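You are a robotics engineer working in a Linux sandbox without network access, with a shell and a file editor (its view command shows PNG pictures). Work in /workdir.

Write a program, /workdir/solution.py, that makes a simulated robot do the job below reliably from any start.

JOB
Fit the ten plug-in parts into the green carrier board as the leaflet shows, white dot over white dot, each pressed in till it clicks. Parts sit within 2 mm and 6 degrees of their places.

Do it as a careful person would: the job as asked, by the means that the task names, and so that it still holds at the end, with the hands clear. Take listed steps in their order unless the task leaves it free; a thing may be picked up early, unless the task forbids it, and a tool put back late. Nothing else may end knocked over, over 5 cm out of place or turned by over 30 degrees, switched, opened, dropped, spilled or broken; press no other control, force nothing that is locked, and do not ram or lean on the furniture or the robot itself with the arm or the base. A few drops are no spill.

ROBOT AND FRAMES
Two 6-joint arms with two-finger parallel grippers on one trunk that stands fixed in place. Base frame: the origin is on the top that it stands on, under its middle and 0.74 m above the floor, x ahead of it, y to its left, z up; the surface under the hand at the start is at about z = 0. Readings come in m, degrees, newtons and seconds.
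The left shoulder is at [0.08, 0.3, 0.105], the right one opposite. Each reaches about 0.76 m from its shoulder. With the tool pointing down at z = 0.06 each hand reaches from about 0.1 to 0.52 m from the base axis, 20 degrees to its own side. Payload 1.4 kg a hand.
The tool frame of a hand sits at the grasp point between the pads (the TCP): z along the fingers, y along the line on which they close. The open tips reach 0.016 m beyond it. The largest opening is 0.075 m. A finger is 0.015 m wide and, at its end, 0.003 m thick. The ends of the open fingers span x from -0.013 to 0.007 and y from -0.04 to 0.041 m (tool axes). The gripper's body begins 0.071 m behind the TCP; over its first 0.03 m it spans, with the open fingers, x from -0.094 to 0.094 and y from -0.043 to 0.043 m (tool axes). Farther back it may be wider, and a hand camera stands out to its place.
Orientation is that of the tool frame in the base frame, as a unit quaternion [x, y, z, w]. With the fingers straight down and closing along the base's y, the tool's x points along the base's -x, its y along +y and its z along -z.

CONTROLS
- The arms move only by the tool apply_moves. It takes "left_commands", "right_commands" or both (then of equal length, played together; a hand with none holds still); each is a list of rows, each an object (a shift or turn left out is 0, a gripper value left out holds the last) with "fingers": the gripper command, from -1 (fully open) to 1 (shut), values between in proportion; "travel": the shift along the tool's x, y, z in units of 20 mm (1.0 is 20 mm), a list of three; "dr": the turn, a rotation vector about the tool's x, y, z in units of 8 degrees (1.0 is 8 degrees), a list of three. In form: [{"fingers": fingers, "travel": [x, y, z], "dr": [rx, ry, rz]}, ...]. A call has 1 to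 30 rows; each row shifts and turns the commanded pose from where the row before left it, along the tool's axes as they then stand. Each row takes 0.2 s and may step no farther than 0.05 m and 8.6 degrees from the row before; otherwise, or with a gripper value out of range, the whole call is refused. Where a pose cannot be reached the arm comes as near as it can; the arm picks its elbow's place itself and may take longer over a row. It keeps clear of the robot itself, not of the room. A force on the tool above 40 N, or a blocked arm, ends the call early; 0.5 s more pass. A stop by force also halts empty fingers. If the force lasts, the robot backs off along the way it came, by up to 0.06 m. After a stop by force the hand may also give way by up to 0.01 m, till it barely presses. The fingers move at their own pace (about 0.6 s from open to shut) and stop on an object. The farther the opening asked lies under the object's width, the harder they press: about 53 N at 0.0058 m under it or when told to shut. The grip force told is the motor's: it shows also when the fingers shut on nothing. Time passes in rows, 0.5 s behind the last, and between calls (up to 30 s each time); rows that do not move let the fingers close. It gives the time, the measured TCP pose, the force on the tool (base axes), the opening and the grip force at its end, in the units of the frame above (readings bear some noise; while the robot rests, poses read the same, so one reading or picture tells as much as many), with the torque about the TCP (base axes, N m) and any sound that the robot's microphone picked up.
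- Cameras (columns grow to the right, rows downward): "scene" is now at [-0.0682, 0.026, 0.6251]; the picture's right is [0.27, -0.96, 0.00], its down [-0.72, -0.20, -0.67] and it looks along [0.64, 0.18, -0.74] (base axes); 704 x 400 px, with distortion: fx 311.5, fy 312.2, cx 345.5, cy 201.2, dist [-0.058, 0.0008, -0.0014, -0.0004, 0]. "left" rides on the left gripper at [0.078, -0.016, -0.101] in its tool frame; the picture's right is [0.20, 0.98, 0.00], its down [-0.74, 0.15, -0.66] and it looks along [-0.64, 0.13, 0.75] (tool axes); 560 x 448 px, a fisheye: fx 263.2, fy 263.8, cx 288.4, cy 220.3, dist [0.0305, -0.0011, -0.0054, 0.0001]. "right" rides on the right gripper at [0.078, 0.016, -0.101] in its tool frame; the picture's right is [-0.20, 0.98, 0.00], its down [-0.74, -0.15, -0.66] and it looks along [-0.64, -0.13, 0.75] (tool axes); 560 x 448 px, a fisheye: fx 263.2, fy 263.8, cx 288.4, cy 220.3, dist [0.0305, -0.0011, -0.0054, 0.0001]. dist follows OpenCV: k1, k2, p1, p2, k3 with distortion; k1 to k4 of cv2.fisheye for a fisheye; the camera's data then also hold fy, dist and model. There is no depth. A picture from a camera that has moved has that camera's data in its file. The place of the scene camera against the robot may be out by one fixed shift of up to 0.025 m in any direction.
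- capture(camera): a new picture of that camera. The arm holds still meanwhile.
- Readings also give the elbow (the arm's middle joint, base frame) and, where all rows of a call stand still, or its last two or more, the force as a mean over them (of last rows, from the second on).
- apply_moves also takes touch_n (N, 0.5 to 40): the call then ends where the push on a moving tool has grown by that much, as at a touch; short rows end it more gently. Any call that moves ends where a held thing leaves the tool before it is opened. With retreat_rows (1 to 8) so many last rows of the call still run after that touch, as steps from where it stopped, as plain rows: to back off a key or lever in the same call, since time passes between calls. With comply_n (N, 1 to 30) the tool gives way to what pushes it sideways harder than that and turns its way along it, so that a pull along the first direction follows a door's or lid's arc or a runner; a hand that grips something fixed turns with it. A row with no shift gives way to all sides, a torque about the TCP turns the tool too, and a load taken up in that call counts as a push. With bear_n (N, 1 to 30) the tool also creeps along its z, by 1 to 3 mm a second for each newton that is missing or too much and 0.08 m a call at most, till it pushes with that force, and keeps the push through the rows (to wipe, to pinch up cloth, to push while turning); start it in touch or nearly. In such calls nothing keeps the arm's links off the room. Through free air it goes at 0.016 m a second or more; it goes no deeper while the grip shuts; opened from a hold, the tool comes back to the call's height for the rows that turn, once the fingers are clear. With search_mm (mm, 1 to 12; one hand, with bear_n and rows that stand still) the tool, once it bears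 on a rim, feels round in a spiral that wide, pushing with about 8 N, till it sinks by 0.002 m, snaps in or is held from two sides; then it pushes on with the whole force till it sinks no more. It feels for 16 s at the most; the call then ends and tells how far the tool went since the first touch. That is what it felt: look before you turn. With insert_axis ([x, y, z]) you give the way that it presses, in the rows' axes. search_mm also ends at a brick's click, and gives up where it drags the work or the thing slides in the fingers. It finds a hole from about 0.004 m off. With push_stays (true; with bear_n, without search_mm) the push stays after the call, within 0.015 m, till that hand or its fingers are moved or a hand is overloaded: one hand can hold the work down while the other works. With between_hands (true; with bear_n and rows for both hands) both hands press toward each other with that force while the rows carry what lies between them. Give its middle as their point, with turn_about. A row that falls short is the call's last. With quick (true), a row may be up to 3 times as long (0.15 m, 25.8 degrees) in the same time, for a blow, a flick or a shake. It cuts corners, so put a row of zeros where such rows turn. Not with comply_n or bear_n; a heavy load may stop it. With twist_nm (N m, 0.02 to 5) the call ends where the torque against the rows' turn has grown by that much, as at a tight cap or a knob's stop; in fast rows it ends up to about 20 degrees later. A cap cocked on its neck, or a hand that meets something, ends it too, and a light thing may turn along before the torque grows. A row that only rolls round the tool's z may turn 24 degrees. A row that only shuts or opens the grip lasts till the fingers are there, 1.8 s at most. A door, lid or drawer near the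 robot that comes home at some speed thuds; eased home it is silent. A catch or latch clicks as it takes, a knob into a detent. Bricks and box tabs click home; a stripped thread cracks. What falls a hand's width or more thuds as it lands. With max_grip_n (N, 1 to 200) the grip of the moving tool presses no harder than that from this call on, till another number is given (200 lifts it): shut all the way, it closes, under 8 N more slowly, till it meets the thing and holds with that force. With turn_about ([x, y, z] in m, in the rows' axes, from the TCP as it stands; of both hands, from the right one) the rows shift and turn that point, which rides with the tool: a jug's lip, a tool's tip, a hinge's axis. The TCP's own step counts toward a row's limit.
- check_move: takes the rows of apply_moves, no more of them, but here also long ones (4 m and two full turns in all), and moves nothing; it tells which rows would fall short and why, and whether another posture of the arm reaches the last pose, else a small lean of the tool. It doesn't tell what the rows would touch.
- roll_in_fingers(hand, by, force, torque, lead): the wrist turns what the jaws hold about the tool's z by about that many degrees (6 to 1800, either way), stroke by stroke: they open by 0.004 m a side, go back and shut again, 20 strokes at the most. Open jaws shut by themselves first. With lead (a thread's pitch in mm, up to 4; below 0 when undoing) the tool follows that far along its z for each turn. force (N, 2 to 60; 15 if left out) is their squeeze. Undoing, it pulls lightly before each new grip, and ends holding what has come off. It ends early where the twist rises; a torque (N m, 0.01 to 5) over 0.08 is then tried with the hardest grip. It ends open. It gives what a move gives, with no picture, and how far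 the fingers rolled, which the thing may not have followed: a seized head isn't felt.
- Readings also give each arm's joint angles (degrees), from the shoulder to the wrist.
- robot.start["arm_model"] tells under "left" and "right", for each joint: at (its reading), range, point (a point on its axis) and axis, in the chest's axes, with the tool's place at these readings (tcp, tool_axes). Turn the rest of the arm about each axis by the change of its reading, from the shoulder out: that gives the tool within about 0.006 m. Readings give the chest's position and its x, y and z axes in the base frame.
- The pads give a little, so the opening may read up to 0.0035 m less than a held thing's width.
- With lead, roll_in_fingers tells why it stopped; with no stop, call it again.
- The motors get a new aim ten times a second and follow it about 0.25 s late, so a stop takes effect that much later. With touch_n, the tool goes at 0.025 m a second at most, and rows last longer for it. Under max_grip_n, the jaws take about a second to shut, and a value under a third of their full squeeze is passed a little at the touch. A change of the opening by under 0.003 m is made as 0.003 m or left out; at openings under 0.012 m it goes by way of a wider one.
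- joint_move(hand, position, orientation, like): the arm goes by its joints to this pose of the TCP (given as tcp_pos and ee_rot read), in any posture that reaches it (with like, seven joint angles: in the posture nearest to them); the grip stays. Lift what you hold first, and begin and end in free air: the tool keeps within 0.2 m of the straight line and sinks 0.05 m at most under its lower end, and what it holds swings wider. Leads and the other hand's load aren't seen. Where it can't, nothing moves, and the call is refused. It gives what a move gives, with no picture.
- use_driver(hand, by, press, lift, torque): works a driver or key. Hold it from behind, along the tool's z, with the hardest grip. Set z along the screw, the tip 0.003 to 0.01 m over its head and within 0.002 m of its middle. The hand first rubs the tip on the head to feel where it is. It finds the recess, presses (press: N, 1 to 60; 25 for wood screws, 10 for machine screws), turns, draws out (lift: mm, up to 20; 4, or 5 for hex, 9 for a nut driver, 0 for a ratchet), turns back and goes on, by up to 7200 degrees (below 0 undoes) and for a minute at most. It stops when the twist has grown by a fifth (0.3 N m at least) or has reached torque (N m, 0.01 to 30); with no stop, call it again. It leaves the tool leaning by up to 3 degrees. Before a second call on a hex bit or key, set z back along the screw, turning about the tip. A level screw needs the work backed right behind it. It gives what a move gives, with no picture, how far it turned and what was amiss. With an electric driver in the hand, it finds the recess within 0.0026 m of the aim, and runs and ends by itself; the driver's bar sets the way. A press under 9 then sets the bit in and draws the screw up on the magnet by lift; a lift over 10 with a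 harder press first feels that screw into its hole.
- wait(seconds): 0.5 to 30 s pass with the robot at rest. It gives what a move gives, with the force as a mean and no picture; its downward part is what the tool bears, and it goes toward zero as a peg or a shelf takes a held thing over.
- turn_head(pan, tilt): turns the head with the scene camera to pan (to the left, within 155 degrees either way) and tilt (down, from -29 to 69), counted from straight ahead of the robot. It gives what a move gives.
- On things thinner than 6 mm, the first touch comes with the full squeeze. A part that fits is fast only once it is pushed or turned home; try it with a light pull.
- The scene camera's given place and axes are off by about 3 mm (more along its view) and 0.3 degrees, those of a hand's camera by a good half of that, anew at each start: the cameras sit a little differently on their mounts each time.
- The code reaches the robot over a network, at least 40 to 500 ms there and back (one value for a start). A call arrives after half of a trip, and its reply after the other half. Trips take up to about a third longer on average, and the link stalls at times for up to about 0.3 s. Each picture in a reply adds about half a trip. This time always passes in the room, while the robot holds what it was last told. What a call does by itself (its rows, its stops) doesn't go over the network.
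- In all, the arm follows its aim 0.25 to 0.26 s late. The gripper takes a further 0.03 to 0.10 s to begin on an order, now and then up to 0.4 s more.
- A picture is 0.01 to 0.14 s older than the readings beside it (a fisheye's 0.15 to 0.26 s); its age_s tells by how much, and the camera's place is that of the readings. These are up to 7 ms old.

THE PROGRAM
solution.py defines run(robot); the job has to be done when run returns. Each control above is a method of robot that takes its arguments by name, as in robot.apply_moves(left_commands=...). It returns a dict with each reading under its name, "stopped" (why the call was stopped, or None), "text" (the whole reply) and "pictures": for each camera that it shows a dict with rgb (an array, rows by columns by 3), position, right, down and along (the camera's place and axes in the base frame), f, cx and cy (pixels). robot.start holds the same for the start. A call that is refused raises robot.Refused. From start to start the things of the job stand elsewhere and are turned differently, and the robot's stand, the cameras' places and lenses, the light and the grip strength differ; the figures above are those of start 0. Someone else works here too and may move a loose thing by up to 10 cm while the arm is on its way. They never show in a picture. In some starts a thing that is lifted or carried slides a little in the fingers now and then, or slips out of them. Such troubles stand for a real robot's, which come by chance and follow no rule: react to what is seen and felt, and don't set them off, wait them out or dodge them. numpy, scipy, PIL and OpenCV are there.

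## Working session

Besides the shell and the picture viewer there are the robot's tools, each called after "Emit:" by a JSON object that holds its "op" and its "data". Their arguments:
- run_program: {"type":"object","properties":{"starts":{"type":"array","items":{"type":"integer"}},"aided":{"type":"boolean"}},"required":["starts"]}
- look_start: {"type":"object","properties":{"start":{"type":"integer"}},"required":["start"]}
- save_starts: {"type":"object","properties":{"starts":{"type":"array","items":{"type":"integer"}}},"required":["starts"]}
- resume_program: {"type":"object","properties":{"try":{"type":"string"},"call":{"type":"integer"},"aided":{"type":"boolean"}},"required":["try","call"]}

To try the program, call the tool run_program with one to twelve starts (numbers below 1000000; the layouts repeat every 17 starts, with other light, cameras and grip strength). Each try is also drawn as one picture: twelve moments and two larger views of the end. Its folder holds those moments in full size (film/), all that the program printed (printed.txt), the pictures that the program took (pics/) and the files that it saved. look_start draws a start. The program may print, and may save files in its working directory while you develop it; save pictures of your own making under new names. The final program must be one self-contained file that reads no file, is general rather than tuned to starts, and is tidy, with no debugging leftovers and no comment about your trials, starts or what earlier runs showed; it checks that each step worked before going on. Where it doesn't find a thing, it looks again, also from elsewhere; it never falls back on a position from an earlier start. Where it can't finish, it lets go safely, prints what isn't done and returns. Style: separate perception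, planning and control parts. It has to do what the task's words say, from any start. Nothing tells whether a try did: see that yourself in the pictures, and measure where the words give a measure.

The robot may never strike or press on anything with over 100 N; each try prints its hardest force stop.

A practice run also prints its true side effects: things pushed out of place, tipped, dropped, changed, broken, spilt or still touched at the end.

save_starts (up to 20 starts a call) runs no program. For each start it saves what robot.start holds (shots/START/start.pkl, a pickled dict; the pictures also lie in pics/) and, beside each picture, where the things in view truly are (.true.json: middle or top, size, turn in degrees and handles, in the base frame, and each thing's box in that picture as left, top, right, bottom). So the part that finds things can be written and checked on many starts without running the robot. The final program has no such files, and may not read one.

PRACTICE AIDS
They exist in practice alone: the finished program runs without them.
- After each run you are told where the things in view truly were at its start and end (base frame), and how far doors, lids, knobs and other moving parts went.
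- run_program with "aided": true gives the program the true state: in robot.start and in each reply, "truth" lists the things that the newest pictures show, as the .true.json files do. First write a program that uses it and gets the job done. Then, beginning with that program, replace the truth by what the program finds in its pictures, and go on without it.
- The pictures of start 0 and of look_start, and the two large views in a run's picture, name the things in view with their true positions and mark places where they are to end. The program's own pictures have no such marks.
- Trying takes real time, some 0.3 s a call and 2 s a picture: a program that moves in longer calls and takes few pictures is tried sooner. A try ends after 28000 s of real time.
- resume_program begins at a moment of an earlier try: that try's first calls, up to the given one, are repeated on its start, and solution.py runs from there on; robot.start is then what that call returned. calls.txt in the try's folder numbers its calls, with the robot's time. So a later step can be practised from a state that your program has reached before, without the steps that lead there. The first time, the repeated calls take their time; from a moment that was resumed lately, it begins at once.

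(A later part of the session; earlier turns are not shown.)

View /workdir/pics/a.png

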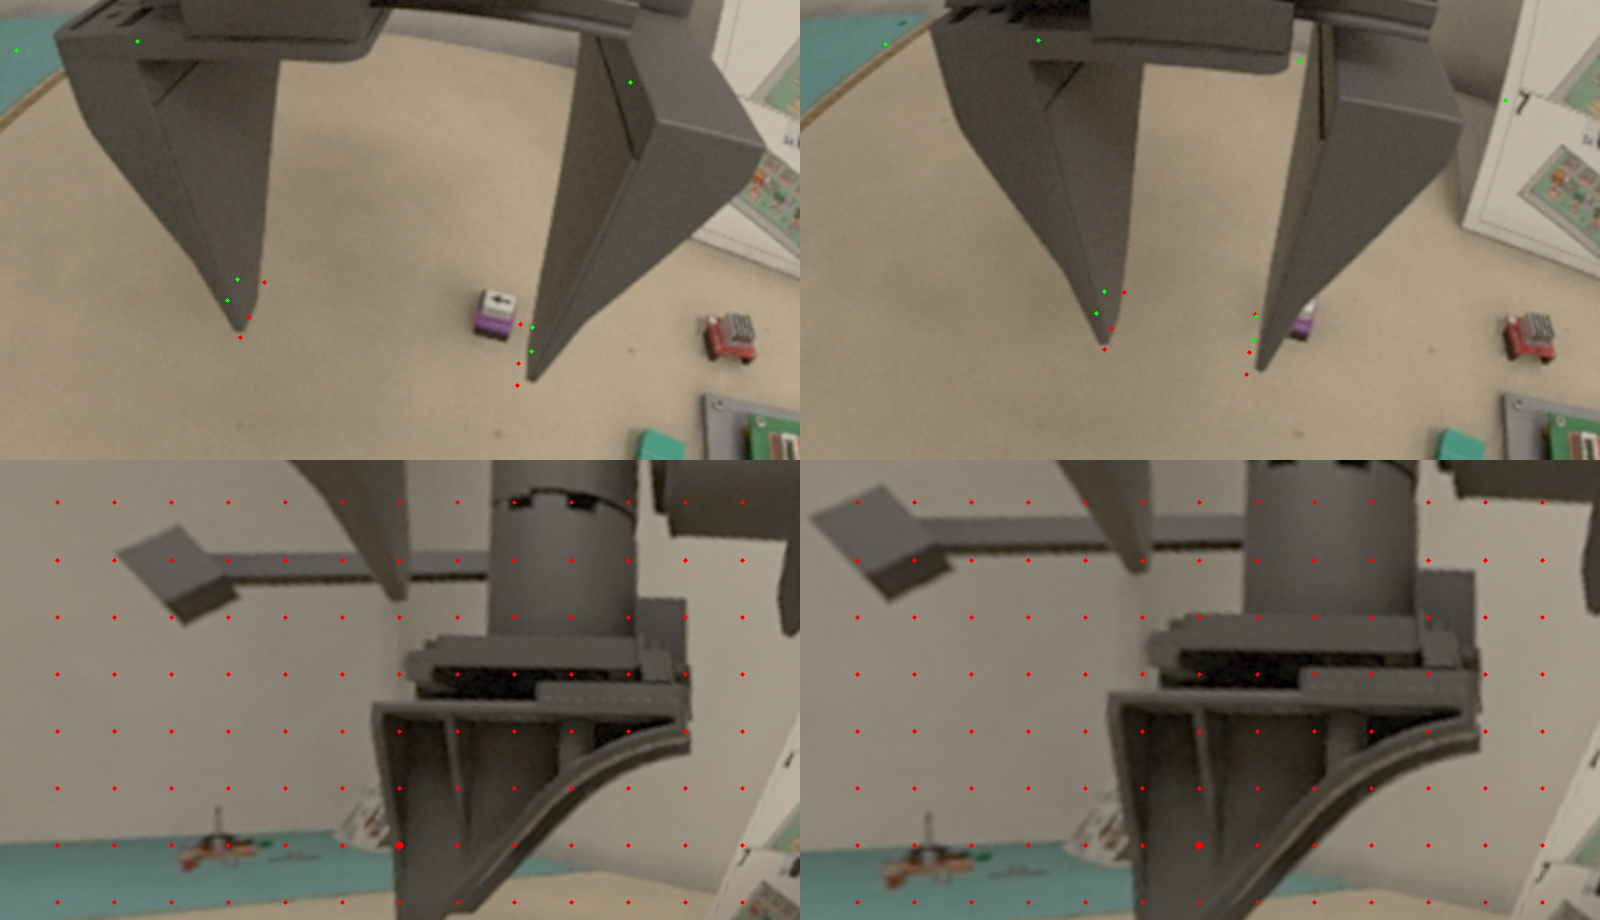

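```bash
cd /workdir; ls -la . src dev runs; cat dev/base.py
```

```text
.:
total 36
drwxr-xr-x  8 agent agent 4096 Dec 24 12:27 .
drwxr-xr-x 22 root  root  4096 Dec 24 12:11 ..
drwxr-xr-x  3 agent agent 4096 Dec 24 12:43 dev
drwxr-xr-x  2 agent agent 4096 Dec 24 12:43 pics
drwxr-xr-x  7 agent agent 4096 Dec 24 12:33 runs
drwxr-xr-x 19 agent agent 4096 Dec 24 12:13 shots
-rw-r--r--  1 agent agent 1675 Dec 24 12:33 solution.py
drwxr-xr-x  2 agent agent 4096 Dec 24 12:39 src
drwxr-xr-x  3 agent agent 4096 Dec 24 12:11 start0

dev:
total 788
drwxr-xr-x 3 agent agent   4096 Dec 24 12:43 .
drwxr-xr-x 8 agent agent   4096 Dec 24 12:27 ..
-rw-r--r-- 1 agent agent     49 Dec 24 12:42 P_buzzer.pkl
-rw-r--r-- 1 agent agent    273 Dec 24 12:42 P_driver.pkl
-rw-r--r-- 1 agent agent     88 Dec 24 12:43 P_fuse.pkl
-rw-r--r-- 1 agent agent    385 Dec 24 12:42 P_processor.pkl
-rw-r--r-- 1 agent agent    301 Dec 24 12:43 P_radio.pkl
-rw-r--r-- 1 agent agent    357 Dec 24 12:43 P_regulator.pkl
-rw-r--r-- 1 agent agent     88 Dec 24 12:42 P_relay.pkl
-rw-r--r-- 1 agent agent    245 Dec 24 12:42 P_sensor.pkl
drwxr-xr-x 2 agent agent   4096 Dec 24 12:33 __pycache__
-rw-r--r-- 1 agent agent   3493 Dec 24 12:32 bP.pkl
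-rw-r--r-- 1 agent agent   3708 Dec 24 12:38 bP2.pkl
-rw-r--r-- 1 agent agent   7309 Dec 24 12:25 base.py
-rw-r--r-- 1 agent agent   3898 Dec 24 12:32 boardfit.py
-rw-r--r-- 1 agent agent 508954 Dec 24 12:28 bposes.pkl
-rw-r--r-- 1 agent agent 158556 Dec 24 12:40 bposes2.pkl
-rw-r--r-- 1 agent agent    537 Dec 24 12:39 bposes2.py
-rw-r--r-- 1 agent agent    575 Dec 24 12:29 br.py
-rw-r--r-- 1 agent agent   1026 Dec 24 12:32 br2.py
-rw-r--r-- 1 agent agent   1112 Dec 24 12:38 br3.log
-rw-r--r-- 1 agent agent    560 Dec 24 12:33 br3.py
-rw-r--r-- 1 agent agent   2466 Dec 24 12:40 cal.py
-rw-r--r-- 1 agent agent    794 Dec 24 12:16 kin0.py
-rw-r--r-- 1 agent agent   5748 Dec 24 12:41 partfit.py
-rw-r--r-- 1 agent agent  16303 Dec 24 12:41 pposes.pkl
-rw-r--r-- 1 agent agent   1330 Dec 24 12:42 pr.py
-rw-r--r-- 1 agent agent   1849 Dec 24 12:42 pr1.log
-rw-r--r-- 1 agent agent   2706 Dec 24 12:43 pr2.log
-rw-r--r-- 1 agent agent   4015 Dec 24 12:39 vis.py

runs:
total 28
drwxr-xr-x 7 agent agent 4096 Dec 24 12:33 .
drwxr-xr-x 8 agent agent 4096 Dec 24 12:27 ..
drwxr-xr-x 3 agent agent 4096 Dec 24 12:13 002_start1
drwxr-xr-x 4 agent agent 4096 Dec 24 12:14 003_start6
drwxr-xr-x 4 agent agent 4096 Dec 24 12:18 004_start6
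drwxr-xr-x 4 agent agent 4096 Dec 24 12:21 005_start6
drwxr-xr-x 4 agent agent 4096 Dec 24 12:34 006_start4

src:
total 36
drwxr-xr-x 2 agent agent  4096 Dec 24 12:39 .
drwxr-xr-x 8 agent agent  4096 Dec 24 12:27 ..
-rw-r--r-- 1 agent agent  1479 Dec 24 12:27 a_geometry.py
-rw-r--r-- 1 agent agent  4011 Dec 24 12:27 b_solids.py
-rw-r--r-- 1 agent agent  3305 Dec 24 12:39 b_things.py
-rw-r--r-- 1 agent agent 12534 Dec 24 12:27 c_render.py
import numpy as np, cv2, pickle, time
from scipy.spatial.transform import Rotation as Rot
np.set_printoptions(precision=4, suppress=True, linewidth=170)
def rx(a): c,s=np.cos(a),np.sin(a); return np.array([[1,0,0],[0,c,-s],[0,s,c]])
def ry(a): c,s=np.cos(a),np.sin(a); return np.array([[c,0,s],[0,1,0],[-s,0,c]])
def rz(a): c,s=np.cos(a),np.sin(a); return np.array([[c,-s,0],[s,c,0],[0,0,1]])
rad=np.radians; deg=np.degrees
def T(R=np.eye(3),p=(0,0,0)):
    M=np.eye(4); M[:3,:3]=R; M[:3,3]=p; return M
inv=np.linalg.inv
def rotvec(R): return Rot.from_matrix(R[:3,:3]).as_rotvec()
def expr(v): return Rot.from_rotvec(v).as_matrix()
SIDE={'left':-1,'right':1}
LIM=rad(np.array([[-148,173],[-88,118],[2,175],[-88,88],[2,178],[-118,118.]]))
def fk(h,q):
    s=SIDE[h]
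    M=T(rz(s*q[0]),(0.06,-0.3*s,0.105))@T(ry(q[1]),(0.02,0,0))@T(ry(q[2]),(0,0,0.264))@T(ry(q[3]),(-0.06,0,0.245))
    return M@T(rx(s*(q[4]-np.pi/2)),(0,0,0.074))@T(rz(s*q[5]))@T(p=(0.044,0,0.1663))
def ik(h,M):
    s=SIDE[h]; R=M[:3,:3]
    W=M[:3,3]-R@np.array([0.044,0,0.1663])-np.array([0.06,-0.3*s,0.105])
    yaw=np.arctan2(W[1],W[0]); N=rz(-yaw)@R
    a=np.arcsin(np.clip(-N[1,2],-1,1)); phi=np.arctan2(N[0,2],N[2,2])%(2*np.pi); b=np.arctan2(N[1,0],N[1,1])
    r=np.hypot(W[0],W[1])-0.02-0.074*np.sin(phi); z=W[2]-0.074*np.cos(phi)
    l1,l2=0.264,np.hypot(0.06,0.245); c=(r*r+z*z-l1*l1-l2*l2)/(2*l1*l2)
    if abs(c)>1: return None
    e=np.arccos(c); q2=np.arctan2(r,z)-np.arctan2(l2*np.sin(e),l1+l2*np.cos(e)); q3=e+np.arctan2(0.06,0.245)
    return np.array([s*yaw,q2,q3,phi-q2-q3,s*a+np.pi/2,s*b])
def margin(q):
    return -9 if q is None else deg(min((q-LIM[:,0]).min(),(LIM[:,1]-q).min()))
DOWN=np.diag([-1.,1.,-1.])
def ori(yaw=0,pitch=0,roll=0): return rz(rad(yaw))@ry(-rad(pitch))@rx(rad(roll))@DOWN
def meas(r,h): return T(Rot.from_quat(r[h+'_ee_rot']).as_matrix(), r[h+'_tcp_pos'])
def joints(r,h): return rad(np.array(r[h+'_joint angles']))[[0,1,3,4,5,6]]
def row(A,B):
    D=inv(A)@B
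    return {'travel':[float(x) for x in D[:3,3]/0.02],'dr':[float(x) for x in deg(rotvec(D))/8]}
def line(A,B,step=0.03,turn=7.):
    rv=rotvec(inv(A)@B); d=B[:3,3]-A[:3,3]
    n=int(max(1,np.ceil(np.linalg.norm(d)/step),np.ceil(deg(np.linalg.norm(rv))/turn)))
    return [T(A[:3,:3]@expr(rv*i/n),A[:3,3]+d*i/n) for i in range(n+1)]
def jline(h,A,B,step=0.035,turn=7.5):
    qa,qb=ik(h,A),ik(h,B)
    for n in range(1,200):
        P=[A]+[fk(h,qa+(qb-qa)*i/n) for i in range(1,n)]+[B]
        if all(np.linalg.norm(a[:3,3]-b[:3,3])<step and deg(np.linalg.norm(rotvec(inv(a)@b)))<turn for a,b in zip(P,P[1:])): return P
def campose(p):
    R=np.array([p['right'],p['down'],p['along']]).T; u,_,v=np.linalg.svd(R)
    return T(u@v,p['position'])
class Arm:
    def __init__(s,robot,h,log):
        s.robot,s.h,s.log=robot,h,log; s.r=robot.start; s.cmd=meas(s.r,h)
    def play(s,P,fingers=None,**kw):
        rows=[row(a,b) for a,b in zip(P,P[1:])]
        if fingers is not None:
            for x in rows: x['fingers']=fingers
        for i in range(0,len(rows),30):
            s.r=s.robot.apply_moves(**{s.h+'_commands':rows[i:i+30]},**kw)
            if s.r['stopped'] or 'out of reach' in s.r['text']: print('!!',s.r['stopped'],[l for l in s.r['text'].split('\n') if 'reach' in l])
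        s.cmd=P[-1]; s.log.append(('move',s.h,s.cmd,s.r)); return s.r
    def to(s,B,**kw): return s.play(line(s.cmd,B),**kw)
    def jto(s,B,**kw): return s.play(jline(s.h,s.cmd,B),**kw)
    def jmove(s,B):
        s.r=s.robot.joint_move(hand=s.h,position=[float(x) for x in B[:3,3]],orientation=[float(x) for x in Rot.from_matrix(B[:3,:3]).as_quat()])
        s.cmd=B; s.log.append(('jmove',s.h,s.cmd,s.r)); return s.r
    def pic(s,cam=None,tag=None):
        cam=cam or s.h
        c=s.robot.capture(camera=cam); s.log.append(('pic',cam,c['pictures'][cam],s.r,tag,c.get('truth'))); return c['pictures'][cam]
    def rep(s,tag=''):
        M=meas(s.r,s.h)
        print(tag,'t',s.r['time'],'dp',np.round((M[:3,3]-s.cmd[:3,3])*1000,1),'dq',np.round(deg(ik(s.h,M)-ik(s.h,s.cmd)),2),'F',s.r[s.h+'_wrist_force'],s.r[s.h+'_torque'],'w',s.r[s.h+'_width'],s.r[s.h+'_gripper_force'])
def camT(h):
    s=SIDE[h]
    r=np.array([-s*0.203,0.979,0.]); a=np.array([-0.643,-s*0.133,0.754]); r/=np.linalg.norm(r); a-=r*(a@r); a/=np.linalg.norm(a)
    return T(np.array([r,np.cross(a,r),a]).T,(0.078,s*0.016,-0.101))
def view_pose(h,target,yaw,pitch,z,ahead):
    """tool pose with TCP at height z, target `ahead` m in front of the TCP"""
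    R=ori(yaw,pitch); f=rz(rad(yaw))@np.array([1.,0,0])
    p=np.array(target,float)-f*ahead; p[2]=z
    return T(R,p)
def basedist(h,M):
    b=np.array([0.06,-0.3*SIDE[h]])
    pts=[M@np.array([x,y,z,1]) for x,y,z in [(0,0,0),(0.095,0,-0.1),(-0.09,0,-0.1),(0,0.06,-0.08),(0,-0.06,-0.08),(-0.044,0,-0.166)]]
    return min(min(np.linalg.norm(p[:2]-b) for p in pts), min(np.linalg.norm(p[:2]-[-0.03,0]) for p in pts)+0.02)
def project(p,X):
    """X camera-frame points -> pixels"""
    X=np.asarray(X,float); k=p['dist']
    if p['model']=='fisheye':
        r=np.hypot(X[...,0],X[...,1])+1e-12; th=np.arctan2(r,X[...,2]); t2=th*th
        s=th*(1+t2*(k[0]+t2*(k[1]+t2*(k[2]+t2*k[3]))))/r; x,y=X[...,0]*s,X[...,1]*s
    else:
        u,v=X[...,0]/X[...,2],X[...,1]/X[...,2]; r2=u*u+v*v; g=1+r2*(k[0]+r2*(k[1]+r2*k[4]))
        x=u*g+2*k[2]*u*v+k[3]*(r2+2*u*u); y=v*g+k[2]*(r2+2*v*v)+2*k[3]*u*v
    return np.stack([x*p['f']+p['cx'],y*p['fy']+p['cy']],-1)
def rays(p,uv):
    uv=np.asarray(uv,float); k=p['dist']; x=(uv[...,0]-p['cx'])/p['f']; y=(uv[...,1]-p['cy'])/p['fy']
    if p['model']=='fisheye':
        d=np.hypot(x,y)+1e-12; th=d.copy()
        for _ in range(6):
            t2=th*th; th=d/(1+t2*(k[0]+t2*(k[1]+t2*(k[2]+t2*k[3]))))
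        s=np.sin(th)/d; return np.stack([x*s,y*s,np.cos(th)],-1)
    u,v=x.copy(),y.copy()
    for _ in range(8):
        r2=u*u+v*v; g=1+r2*(k[0]+r2*(k[1]+r2*k[4]))
        u,v=(x-2*k[2]*u*v-k[3]*(r2+2*u*u))/g,(y-k[2]*(r2+2*v*v)-2*k[3]*u*v)/g
    D=np.stack([u,v,np.ones_like(u)],-1); return D/np.linalg.norm(D,axis=-1,keepdims=True)
def app(M,X): return np.asarray(X,float)@M[:3,:3].T+M[:3,3]
def zoom(p,target,half=0.03,n=300,C=None,gain=1.3,up=(0,0,1)):
    """pinhole view aimed at a world point, world z up"""
    C=campose(p) if C is None else C
    d=np.array(target)-C[:3,3]; L=np.linalg.norm(d); d/=L
    r=np.cross(d,up); r/=np.linalg.norm(r); dn=np.cross(d,r)
    g=(np.arange(n)-(n-1)/2)/(n/2)*half/L
    D=d+g[None,:,None]*r+g[:,None,None]*dn
    uv=project(p,D@C[:3,:3]).astype(np.float32)
    return np.clip(cv2.remap(p['rgb'],uv[...,0],uv[...,1],cv2.INTER_CUBIC)*gain,0,255).astype(np.uint8)
def sheet(ims,cols,path):
    from PIL import Image
    ims=list(ims)
    while len(ims)%cols: ims.append(ims[0]*0)
    Image.fromarray(np.vstack([np.hstack(ims[i:i+cols]) for i in range(0,len(ims),cols)])).save(path)
def label(im,s):
    im=np.ascontiguousarray(im); cv2.putText(im,str(s),(3,14),0,0.45,(255,255,0),1,cv2.LINE_AA); return im
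def ortho(p,C,x0,x1,y0,y1,z,res=0.0002,B=np.eye(4)):
    """top view: rows = -x, cols = -y"""
    xs=np.arange(x1,x0,-res); ys=np.arange(y1,y0,-res)
    X=np.stack(np.broadcast_arrays(xs[:,None],ys[None,:],z),-1)
    uv=project(p,app(inv(C)@B,X)).astype(np.float32)
    return cv2.remap(p['rgb'],uv[...,0],uv[...,1],cv2.INTER_CUBIC)
```

```bash
cd /workdir; cat src/a_geometry.py src/b_solids.py src/b_things.py src/c_render.py
```

```text
# =============================================================================
# GEOMETRY
# =============================================================================

rad, deg, inv, norm = np.radians, np.degrees, np.linalg.inv, np.linalg.norm
MM = 0.001
UP = np.array([0.0, 0.0, 1.0])


def rot_x(a):
    c, s = np.cos(a), np.sin(a)
    return np.array([[1, 0, 0], [0, c, -s], [0, s, c]])


def rot_y(a):
    c, s = np.cos(a), np.sin(a)
    return np.array([[c, 0, s], [0, 1, 0], [-s, 0, c]])


def rot_z(a):
    c, s = np.cos(a), np.sin(a)
    return np.array([[c, -s, 0], [s, c, 0], [0, 0, 1]])


def rot_of(vector):
    return cv2.Rodrigues(np.asarray(vector, float))[0]


def rotvec(pose):
    return Rotation.from_matrix(pose[:3, :3]).as_rotvec()


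def frame(rotation=np.eye(3), at=(0, 0, 0)):
    pose = np.eye(4)
    pose[:3, :3], pose[:3, 3] = rotation, at
    return pose


def shift(x, y, z):
    return frame(at=(x, y, z))


def carry(pose, points):
    return np.asarray(points, float) @ pose[:3, :3].T + pose[:3, 3]


def nudge(pose, twist):
    """The pose after a small shift and turn in its own axes."""
    return pose @ frame(rot_of(twist[3:]), twist[:3])


def twist_between(a, b):
    step = inv(a) @ b
    return np.r_[step[:3, 3], rotvec(step)]


def heading(pose):
    return np.arctan2(pose[1, 0], pose[0, 0])


def wrap(angle):
    return (angle + np.pi) % (2 * np.pi) - np.pi


def unit(vector):
    return np.asarray(vector, float) / norm(vector)
# =============================================================================
# MODELS: the shapes of the board, the parts and the fingers (sizes in mm)
# =============================================================================

class Solid:
    """A convex body given by its planes, perhaps with a convex hollow that is open at the top."""

    def __init__(self, planes, faces, low, high):
        self.planes, self.faces = np.asarray(planes, float), np.asarray(faces, np.int16)
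        self.low, self.high = np.asarray(low, float), np.asarray(high, float)
        self.hollow = None


class Model:
    """Solids whose faces have an expected colour, relative to that of the table."""

    def __init__(self):
        self.solids, self.tags, self._colours = [], {}, []

    def _face(self, tag, colour):
        if tag not in self.tags:
            self.tags[tag] = len(self._colours)
            self._colours.append(colour)
        return self.tags[tag]

    def _prism(self, name, material, normals, offsets, sides, z, low, high):
        top, side = (np.array(c) for c in MATERIALS[material])
        planes = [(*n, 0, d * MM) for n, d in zip(normals, offsets)] + [(0, 0, 1, z[1] * MM), (0, 0, -1, -z[0] * MM)]
        if z[1] - z[0] < 0.3:
            faces = [self._face((name, material, "top"), top)] * len(planes)
        else:
            faces = [self._face((name, material, s), side) for s in sides]
            faces += [self._face((name, material, "top"), top), self._face((name, material, "foot"), side)]
        return Solid(planes, faces, np.r_[low, z[0]] * MM, np.r_[high, z[1]] * MM)

    def _block(self, name, material, at, size, z):
        low, high = np.subtract(at, np.divide(size, 2)), np.add(at, np.divide(size, 2))
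        return self._prism(name, material, [(1, 0), (-1, 0), (0, 1), (0, -1)],
                           [high[0], -low[0], high[1], -low[1]], ["+x", "-x", "+y", "-y"], z, low, high)

    def _disc(self, name, material, at, radius, z):
        count = 20 if radius > 4 else 10
        angles = np.arange(count) * 2 * np.pi / count
        normals = np.c_[np.cos(angles), np.sin(angles)]
        offsets = normals @ at + radius * (1 - 1.6 / count ** 2)
        sides = [i * 4 // count for i in range(count)]
        return self._prism(name, material, normals, offsets, sides, z, np.subtract(at, radius), np.add(at, radius))

    def _shape(self, name, material, at, size, z):
        return (self._block if np.ndim(size) else self._disc)(name, material, at, size, z)

    def add(self, name, material, at, size, z):
        """A block (size: length and width) or an upright cylinder (size: radius) between two heights."""
        self.solids.append(self._shape(name, material, at, size, z))
        return self

    def hollow(self, name, lining, floor, at, size, bottom):
        """Hollows out the last solid from its top down to the given height."""
        outer = self.solids[-1]
        outer.hollow = self._shape(name, lining, at, size, (bottom, outer.high[2] / MM + 0.01))
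        outer.hollow.faces[-1] = self._face((name, floor, "floor"), np.array(MATERIALS[floor][0]))

    def add_hull(self, name, material, corners):
        corners = np.asarray(corners, float) * MM
        planes = np.unique(ConvexHull(corners).equations.round(7), axis=0) * (1, 1, 1, -1)
        faces = [self._face((name, material, int(np.argmax(np.r_[p[:3], -p[:3]]))), np.array(MATERIALS[material][1]))
                 for p in planes]
        self.solids.append(Solid(planes, faces, corners.min(0), corners.max(0)))
        return self

    def done(self):
        grid = np.array(list(itertools.product((0, 0.25, 0.5, 0.75, 1), (0, 0.25, 0.5, 0.75, 1), (0, 1))))
        self.probes = np.array([s.low + grid * (s.high - s.low) for s in self.solids])
        self.colours = np.array(self._colours, np.float32)
        self.low, self.high = self.probes.min((0, 1)), self.probes.max((0, 1))
        self.outline = self.low + grid * (self.high - self.low)
        return self
# Colours of a material's upward and sideways faces, as multiples of the table's colour.
MATERIALS = {
    "green": ((0.22, 0.62, 0.42), (0.15, 0.40, 0.28)),
    "grey": ((0.62, 0.70, 0.95), (0.40, 0.45, 0.60)),
    "white": ((1.20, 1.33, 1.65), (0.75, 0.82, 0.98)),
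    "print": ((0.75, 1.00, 1.10), (0.75, 1.00, 1.10)),
    "lining": ((0.50, 0.55, 0.65), (0.50, 0.55, 0.65)),
    "dark": ((0.15, 0.17, 0.20), (0.13, 0.14, 0.16)),
    "black": ((0.25, 0.28, 0.36), (0.15, 0.17, 0.21)),
    "red": ((0.92, 0.25, 0.30), (0.60, 0.15, 0.18)),
    "blue": ((0.32, 0.62, 1.35), (0.12, 0.25, 0.65)),
    "navy": ((0.18, 0.40, 1.10), (0.10, 0.22, 0.60)),
    "purple": ((0.65, 0.32, 1.10), (0.40, 0.18, 0.70)),
    "yellow": ((1.15, 1.05, 0.20), (0.75, 0.65, 0.10)),
    "orange": ((1.25, 0.72, 0.25), (0.85, 0.45, 0.14)),
    "teal": ((0.25, 0.95, 1.00), (0.12, 0.55, 0.55)),
    "metal": ((0.90, 1.00, 1.25), (0.65, 0.70, 0.82)),
    "copper": ((0.70, 0.35, 0.18), (0.55, 0.26, 0.12)),
    "finger": ((0.30, 0.33, 0.42), (0.27, 0.30, 0.38)),
}

BOARD_HEIGHT = 0.018      # top of the green board over the table
SOCKET_HEIGHT = 5.7
SOCKET_WALL = 2.2

# Plug-in modules: length and width. Each has a long header at -x, a short one and the dot at +x.
MODULES = {"driver": (28, 24), "regulator": (34, 22), "processor": (56, 26), "sensor": (22, 18), "radio": (38, 20)}

# The board's places in the order of the leaflet: part, middle, field colour, label width.
# The board's x runs to the right along its rows, its y from the buzzer's row to the drivers'.
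PLACES = [
    ("driver", (-71.8, 44.8), "red", 24), ("driver", (-25.8, 44.8), "red", 24), ("driver", (20.1, 44.8), "red", 24),
    ("regulator", (69.0, 44.8), "blue", 31),
    ("processor", (-57.9, -1.0), "black", 32),
    ("sensor", (8.15, -1.0), "purple", 20.5),
    ("radio", (64.1, -1.0), "yellow", 16),
    ("relay", (-58.0, -44.95), "orange", 17), ("fuse", (0.1, -44.95), "teal", 13), ("buzzer", (58.1, -44.95), "black", 21),
]


def board_model():
    model = Model()
    model.add("plate", "grey", (0, 0), (237, 170.5), (-BOARD_HEIGHT / MM, -11))
    model.add("board", "green", (0, 0), (203.7, 141), (-1.6, 0))

    def socket(name, at, size, floor):
        model.add(name, "white", at, np.add(size, SOCKET_WALL * (1 + np.ndim(size))), (0, SOCKET_HEIGHT))
        model.hollow(name, "lining", floor, at, size, 0.3)

    for index, (kind, (x, y), colour, label) in enumerate(PLACES):
        if kind in MODULES:
            length, width = MODULES[kind]
            field, end = (length + 8.8, width + 8.8), length / 2 - 2.5
            socket((index, "long"), (x - end, y), (5.3, width + 0.25), "dark")
            socket((index, "short"), (x + end, y + 3), (5.3, width - 5.75), "dark")
            model.add((index, "dot"), "white", (x + end, y - width / 2 + 1.27), 2.43, (0, 0.1))
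        else:
            field, size = {"relay": ((29, 23), (20.2, 14.2)), "fuse": ((29, 18), (20.2, 9.2)),
                           "buzzer": ((27, 27), 9.3)}[kind]
            socket(index, (x, y), size, colour)
        model.add("outline", "white", (x, y), np.add(field, 1), (0, 0.03))
        model.add(index, colour, (x, y), field, (0, 0.06))
        model.add("label", "print", (x, y - field[1] / 2 - 3.4), (label, 3.7), (0, 0.03))
    return model.done()
# =============================================================================
# PERCEPTION: pictures, drawing the models, fitting them
# =============================================================================

class Picture:
    """One camera picture with its lens model."""

    _ray_tables = {}

    def __init__(self, data):
        self.rgb = np.asarray(data["rgb"], np.float32) / 255
        self.focal = np.array([data["f"], data.get("fy", data["f"])])
        self.centre = np.array([data["cx"], data["cy"]])
        self.dist = np.asarray(data.get("dist", np.zeros(5)), float)
        self.fisheye = data.get("model") == "fisheye"
        u, _, v = np.linalg.svd(np.array([data["right"], data["down"], data["along"]]).T)
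        self.given = frame(u @ v, data["position"])
        self.size = self.rgb.shape[1], self.rgb.shape[0]
        self.valid = np.ones(self.rgb.shape[:2], bool)
        if self.fisheye:
            self.valid = self.ray_table(1)[..., 2] > np.cos(FISHEYE_EDGE)

    def project(self, points):
        """Pixels of points that are given in the camera's frame."""
        k = self.dist
        if self.fisheye:
            radius = np.hypot(points[..., 0], points[..., 1]) + 1e-12
            angle = np.minimum(np.arctan2(radius, points[..., 2]), 1.6)
            gain = angle * np.polyval([k[3], k[2], k[1], k[0], 1], angle ** 2) / radius
            flat = points[..., :2] * gain[..., None]
        else:
            flat = np.clip(points[..., :2] / np.maximum(points[..., 2:], 1e-3), -1.6, 1.6)
            flat = flat + self._distortion(flat)
        return flat * self.focal + self.centre

    def _distortion(self, flat):
        k, x, y = self.dist, flat[..., 0], flat[..., 1]
        r2 = x * x + y * y
        radial = r2 * (k[0] + r2 * (k[1] + r2 * k[4]))
        return np.stack([x * radial + 2 * k[2] * x * y + k[3] * (r2 + 2 * x * x),
                         y * radial + 2 * k[3] * x * y + k[2] * (r2 + 2 * y * y)], -1)

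    def rays(self, pixels):
        """Unit rays through pixels, in the camera's frame."""
        k, seen = self.dist, (np.asarray(pixels, float) - self.centre) / self.focal
        if self.fisheye:
            angle = radius = norm(seen, axis=-1, keepdims=True) + 1e-12
            for _ in range(5):
                angle = radius / np.polyval([k[3], k[2], k[1], k[0], 1], angle ** 2)
            return np.concatenate([seen * np.sin(angle) / radius, np.cos(angle)], -1)
        flat = seen
        for _ in range(8):
            flat = seen - self._distortion(flat)
        ray = np.concatenate([flat, np.ones_like(flat[..., :1])], -1)
        return ray / norm(ray, axis=-1, keepdims=True)

    def ray_table(self, fine):
        """Rays for the whole picture, fine x fine of them to a pixel."""
        key = (fine, self.size, *self.focal, *self.centre, *self.dist)
        if key not in self._ray_tables:
            axes = [(np.arange(n * fine) + 0.5) / fine - 0.5 for n in self.size]
            rows = [self.rays(np.stack([axes[0], np.full_like(axes[0], y)], -1)) for y in axes[1]]
            self._ray_tables[key] = np.array(rows, np.float32)
        return self._ray_tables[key]

    def window(self, points, margin):
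        """The pixel box (left, top, right, bottom) round some points."""
        pixels = self.project(points)
        low = np.clip(np.floor(pixels.min(0)) - margin, 0, self.size)
        high = np.clip(np.ceil(pixels.max(0)) + margin + 1, 0, self.size)
        return tuple(int(v) for v in (*low, *high))

    def pixel_jacobian(self, points):
        step = 1e-5
        return np.stack([self.project(points + step * axis) - self.project(points - step * axis)
                         for axis in np.eye(3)], -1) / (2 * step)


def blur(image, sigma):
    return cv2.GaussianBlur(image, (0, 0), sigma, borderType=cv2.BORDER_REPLICATE) if sigma else image


def grow(mask, pixels):
    kernel = cv2.getStructuringElement(cv2.MORPH_ELLIPSE, (2 * pixels + 1,) * 2)
    return cv2.dilate(mask.astype(np.uint8), kernel) > 0


def sample(image, pixels):
    pixels = pixels.astype(np.float32)
    return cv2.remap(image, pixels[:, :1], pixels[:, 1:], cv2.INTER_LINEAR,
                     borderMode=cv2.BORDER_REPLICATE)[:, 0]


def extreme(values, rows, pick, better):
    """Per pixel, the least or greatest of some planes' values, and that plane."""
    best, plane = values[rows[0]], np.full(values.shape[1:], rows[0], np.int16)
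    for row in rows[1:]:
        plane[better(values[row], best)] = row
        best = pick(best, values[row])
    return best, plane


def cut(planes, camera, rays):
    """Inverse distances at which rays enter and leave a convex body, with the planes met."""
    slack = planes[:, 3] - planes[:, :3] @ camera[:3, 3]
    slack[np.abs(slack) < 1e-7] = 1e-7
    slopes = (planes[:, :3] @ camera[:3, :3] / slack[:, None]).astype(np.float32)
    values = (slopes @ rays.reshape(-1, 3).T).reshape(len(planes), *rays.shape[:2])
    front, back = np.flatnonzero(slack < 0), np.flatnonzero(slack > 0)
    if not len(front):
        nothing = np.zeros(rays.shape[:2], np.float32)
        return nothing, nothing.astype(np.int16), nothing, values
    enter, plane = extreme(values, front, np.minimum, np.less)
    leave = np.maximum(values[back].max(0), 0) if len(back) else np.zeros_like(enter)
    return enter, plane, leave, (values, back)


class Drawing:
    """Models ray-cast into a window of a picture: which face each ray meets, and how near."""

    def __init__(self, picture, items, window, fine=2):
        self.picture, self.window, self.fine = picture, window, fine
        left, top, right, bottom = window
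        self.pixels = np.s_[top:bottom, left:right]
        rays = picture.ray_table(fine)[top * fine:bottom * fine, left * fine:right * fine]
        self.face = np.zeros(rays.shape[:2], np.int16)
        self.nearness = np.zeros(rays.shape[:2], np.float32)
        self.owner = np.concatenate([[-1]] + [np.full(len(m.colours), i) for i, (m, _) in enumerate(items)])
        self.expected = np.vstack([[1, 1, 1]] + [model.colours for model, _ in items]).astype(np.float32)
        first = 1
        for model, pose in items:
            self._draw(model, pose, rays, first)
            first += len(model.colours)

    def _draw(self, model, pose, rays, first):
        camera = inv(pose)
        probes = self.picture.project(carry(pose, model.probes)) - self.window[:2]
        limit = rays.shape[1], rays.shape[0]
        low, high = probes.min(1), probes.max(1)
        margin = 1.5 + 0.02 * (high - low).max(1, keepdims=True)
        low = np.clip((low - margin) * self.fine, 0, limit).astype(int)
        high = np.clip((high + margin + 1) * self.fine, 0, limit).astype(int)
        for solid, (x0, y0), (x1, y1) in zip(model.solids, low, high):
            if x1 <= x0 or y1 <= y0:
                continue
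            area = np.s_[y0:y1, x0:x1]
            enter, plane, leave, _ = cut(solid.planes, camera, rays[area])
            hit, face = enter > leave, solid.faces[plane]
            if solid.hollow is not None and hit.any():
                mouth, _, wall, (values, back) = cut(solid.hollow.planes, camera, rays[area])
                inside = (mouth >= enter) & (wall < enter)
                plane = extreme(values, back, np.maximum, np.greater)[1]
                enter = np.where(inside, wall, enter)
                face = np.where(inside, solid.hollow.faces[plane], face)
            hit &= enter > self.nearness[area]
            np.copyto(self.nearness[area], enter, where=hit)
            np.copyto(self.face[area], face + np.int16(first), where=hit)

    def shrink(self, image):
        left, top, right, bottom = self.window
        return cv2.resize(image, (right - left, bottom - top), interpolation=cv2.INTER_AREA)

    def paint(self, colours, sigma):
        return blur(self.shrink(np.take(colours, self.face, axis=0)), sigma)

    def cover(self, item):
        """The share of each pixel that shows one of the items."""
        return self.shrink(np.take((self.owner == item).astype(np.float32), self.face))

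    def shares(self):
        """A sparse matrix: the share of each pixel that each face covers."""
        height, width = (n // self.fine for n in self.face.shape)
        faces = self.face.reshape(height, self.fine, width, self.fine).transpose(0, 2, 1, 3).ravel()
        count = self.fine ** 2
        return sparse.csr_matrix((np.full(len(faces), 1 / count, np.float32), faces.astype(np.int32),
                                  np.arange(0, len(faces) + 1, count)), (height * width, len(self.owner)))

    def seen_colours(self, usable, start, trust):
        """The colour of each face as the picture shows it; small faces stay near their start colour."""
        shares, image = self.shares(), self.picture.rgb[self.pixels]
        weight = usable.astype(np.float32)
        area = (shares.T @ weight.ravel())[:, None]
        colours = start.copy()
        for _ in range(4):
            drawn = blur((shares @ colours).reshape(image.shape), LENS_BLUR)
            error = blur((image - drawn) * weight[..., None], LENS_BLUR)
            colours += (shares.T @ error.reshape(-1, 3) + trust * (start - colours)) / (area + trust)
        return np.clip(colours, 0, 1)

    def nearest_surface(self, reach):
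        """For each pixel, the distance to the nearest surface within reach, and the item it belongs to."""
        middle = np.s_[self.fine // 2::self.fine, self.fine // 2::self.fine]
        nearness, owner = self.nearness[middle], self.owner[self.face[middle]]
        kernel = cv2.getStructuringElement(cv2.MORPH_ELLIPSE, (2 * reach + 1,) * 2)
        best, whose = np.zeros_like(nearness), np.full(owner.shape, -1)
        for item in np.unique(owner[owner >= 0]):
            near = cv2.dilate(np.where(owner == item, nearness, 0).astype(np.float32), kernel)
            whose[near > best] = item
            best = np.maximum(best, near)
        return 1 / np.maximum(best, 1e-3), whose


def band_pass(image, usable, sigma):
    """An image smoothed by sigma and freed from slow changes of light."""
    weight = usable.astype(np.float32)[..., None].repeat(3, -1)
    smooth = [blur(image * weight, s) / (blur(weight, s) + 1e-4) for s in (sigma, 2.5 + 2 * sigma)]
    return smooth[0] - 0.85 * smooth[1]


class Match:
    """A drawing set against the picture, to pull one of its items into place."""

    def __init__(self, drawing, item, pose, colours, usable, sigma, most=5000):
        picture = self.picture = drawing.picture
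        self.corner = np.array(drawing.window[:2])
        self.seen = band_pass(picture.rgb[drawing.pixels], usable, sigma)
        self.drawn = band_pass(drawing.paint(colours, LENS_BLUR), usable, sigma)
        slope = np.stack([cv2.Scharr(self.drawn, cv2.CV_32F, *d) / 32 for d in ((1, 0), (0, 1))], -1)
        reach = int(round(1.5 + sigma))
        distance, whose = drawing.nearest_surface(reach)
        strength = np.sqrt((slope ** 2).sum((2, 3))) * ((whose == item) & ~grow(~usable, reach - 1))
        rows, cols = np.nonzero(strength > max(0.06 * strength.max(), 1e-3))
        keep = np.s_[::len(rows) // most + 1]
        rows, cols = self.at = rows[keep], cols[keep]
        self.count = len(rows)
        points = picture.ray_table(1)[drawing.pixels][rows, cols] * distance[rows, cols, None]
        self.points = carry(inv(pose), points)
        self.template = self.drawn[rows, cols]
        along = slope[rows, cols] @ (picture.pixel_jacobian(points.astype(float)) @ pose[:3, :3])
        self.jacobian = np.concatenate([along, np.cross(self.points[:, None], along)], -1)

    def residual(self, pose):
        return sample(self.seen, self.picture.project(carry(pose, self.points)) - self.corner) - self.template

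    def normal_equations(self, pose):
        """The information matrix and the pull on the item's twist."""
        error = self.residual(pose)
        size = (error ** 2).sum(1)
        scale = max(np.median(size), 1e-4)
        weight = 1 / (scale + size / 3) / PIXELS_PER_SAMPLE
        weighted = (self.jacobian * weight[:, None, None]).reshape(-1, 6)
        return weighted.T @ self.jacobian.reshape(-1, 6), -weighted.T @ error.ravel()

    def agreement(self, pose):
        """The correlation of drawn and seen, 1 at best."""
        drawn = self.template - self.template.mean(0)
        seen = self.residual(pose) + self.template
        seen -= seen.mean(0)
        return float((drawn * seen).sum() / (norm(drawn) * norm(seen) + 1e-9))
```

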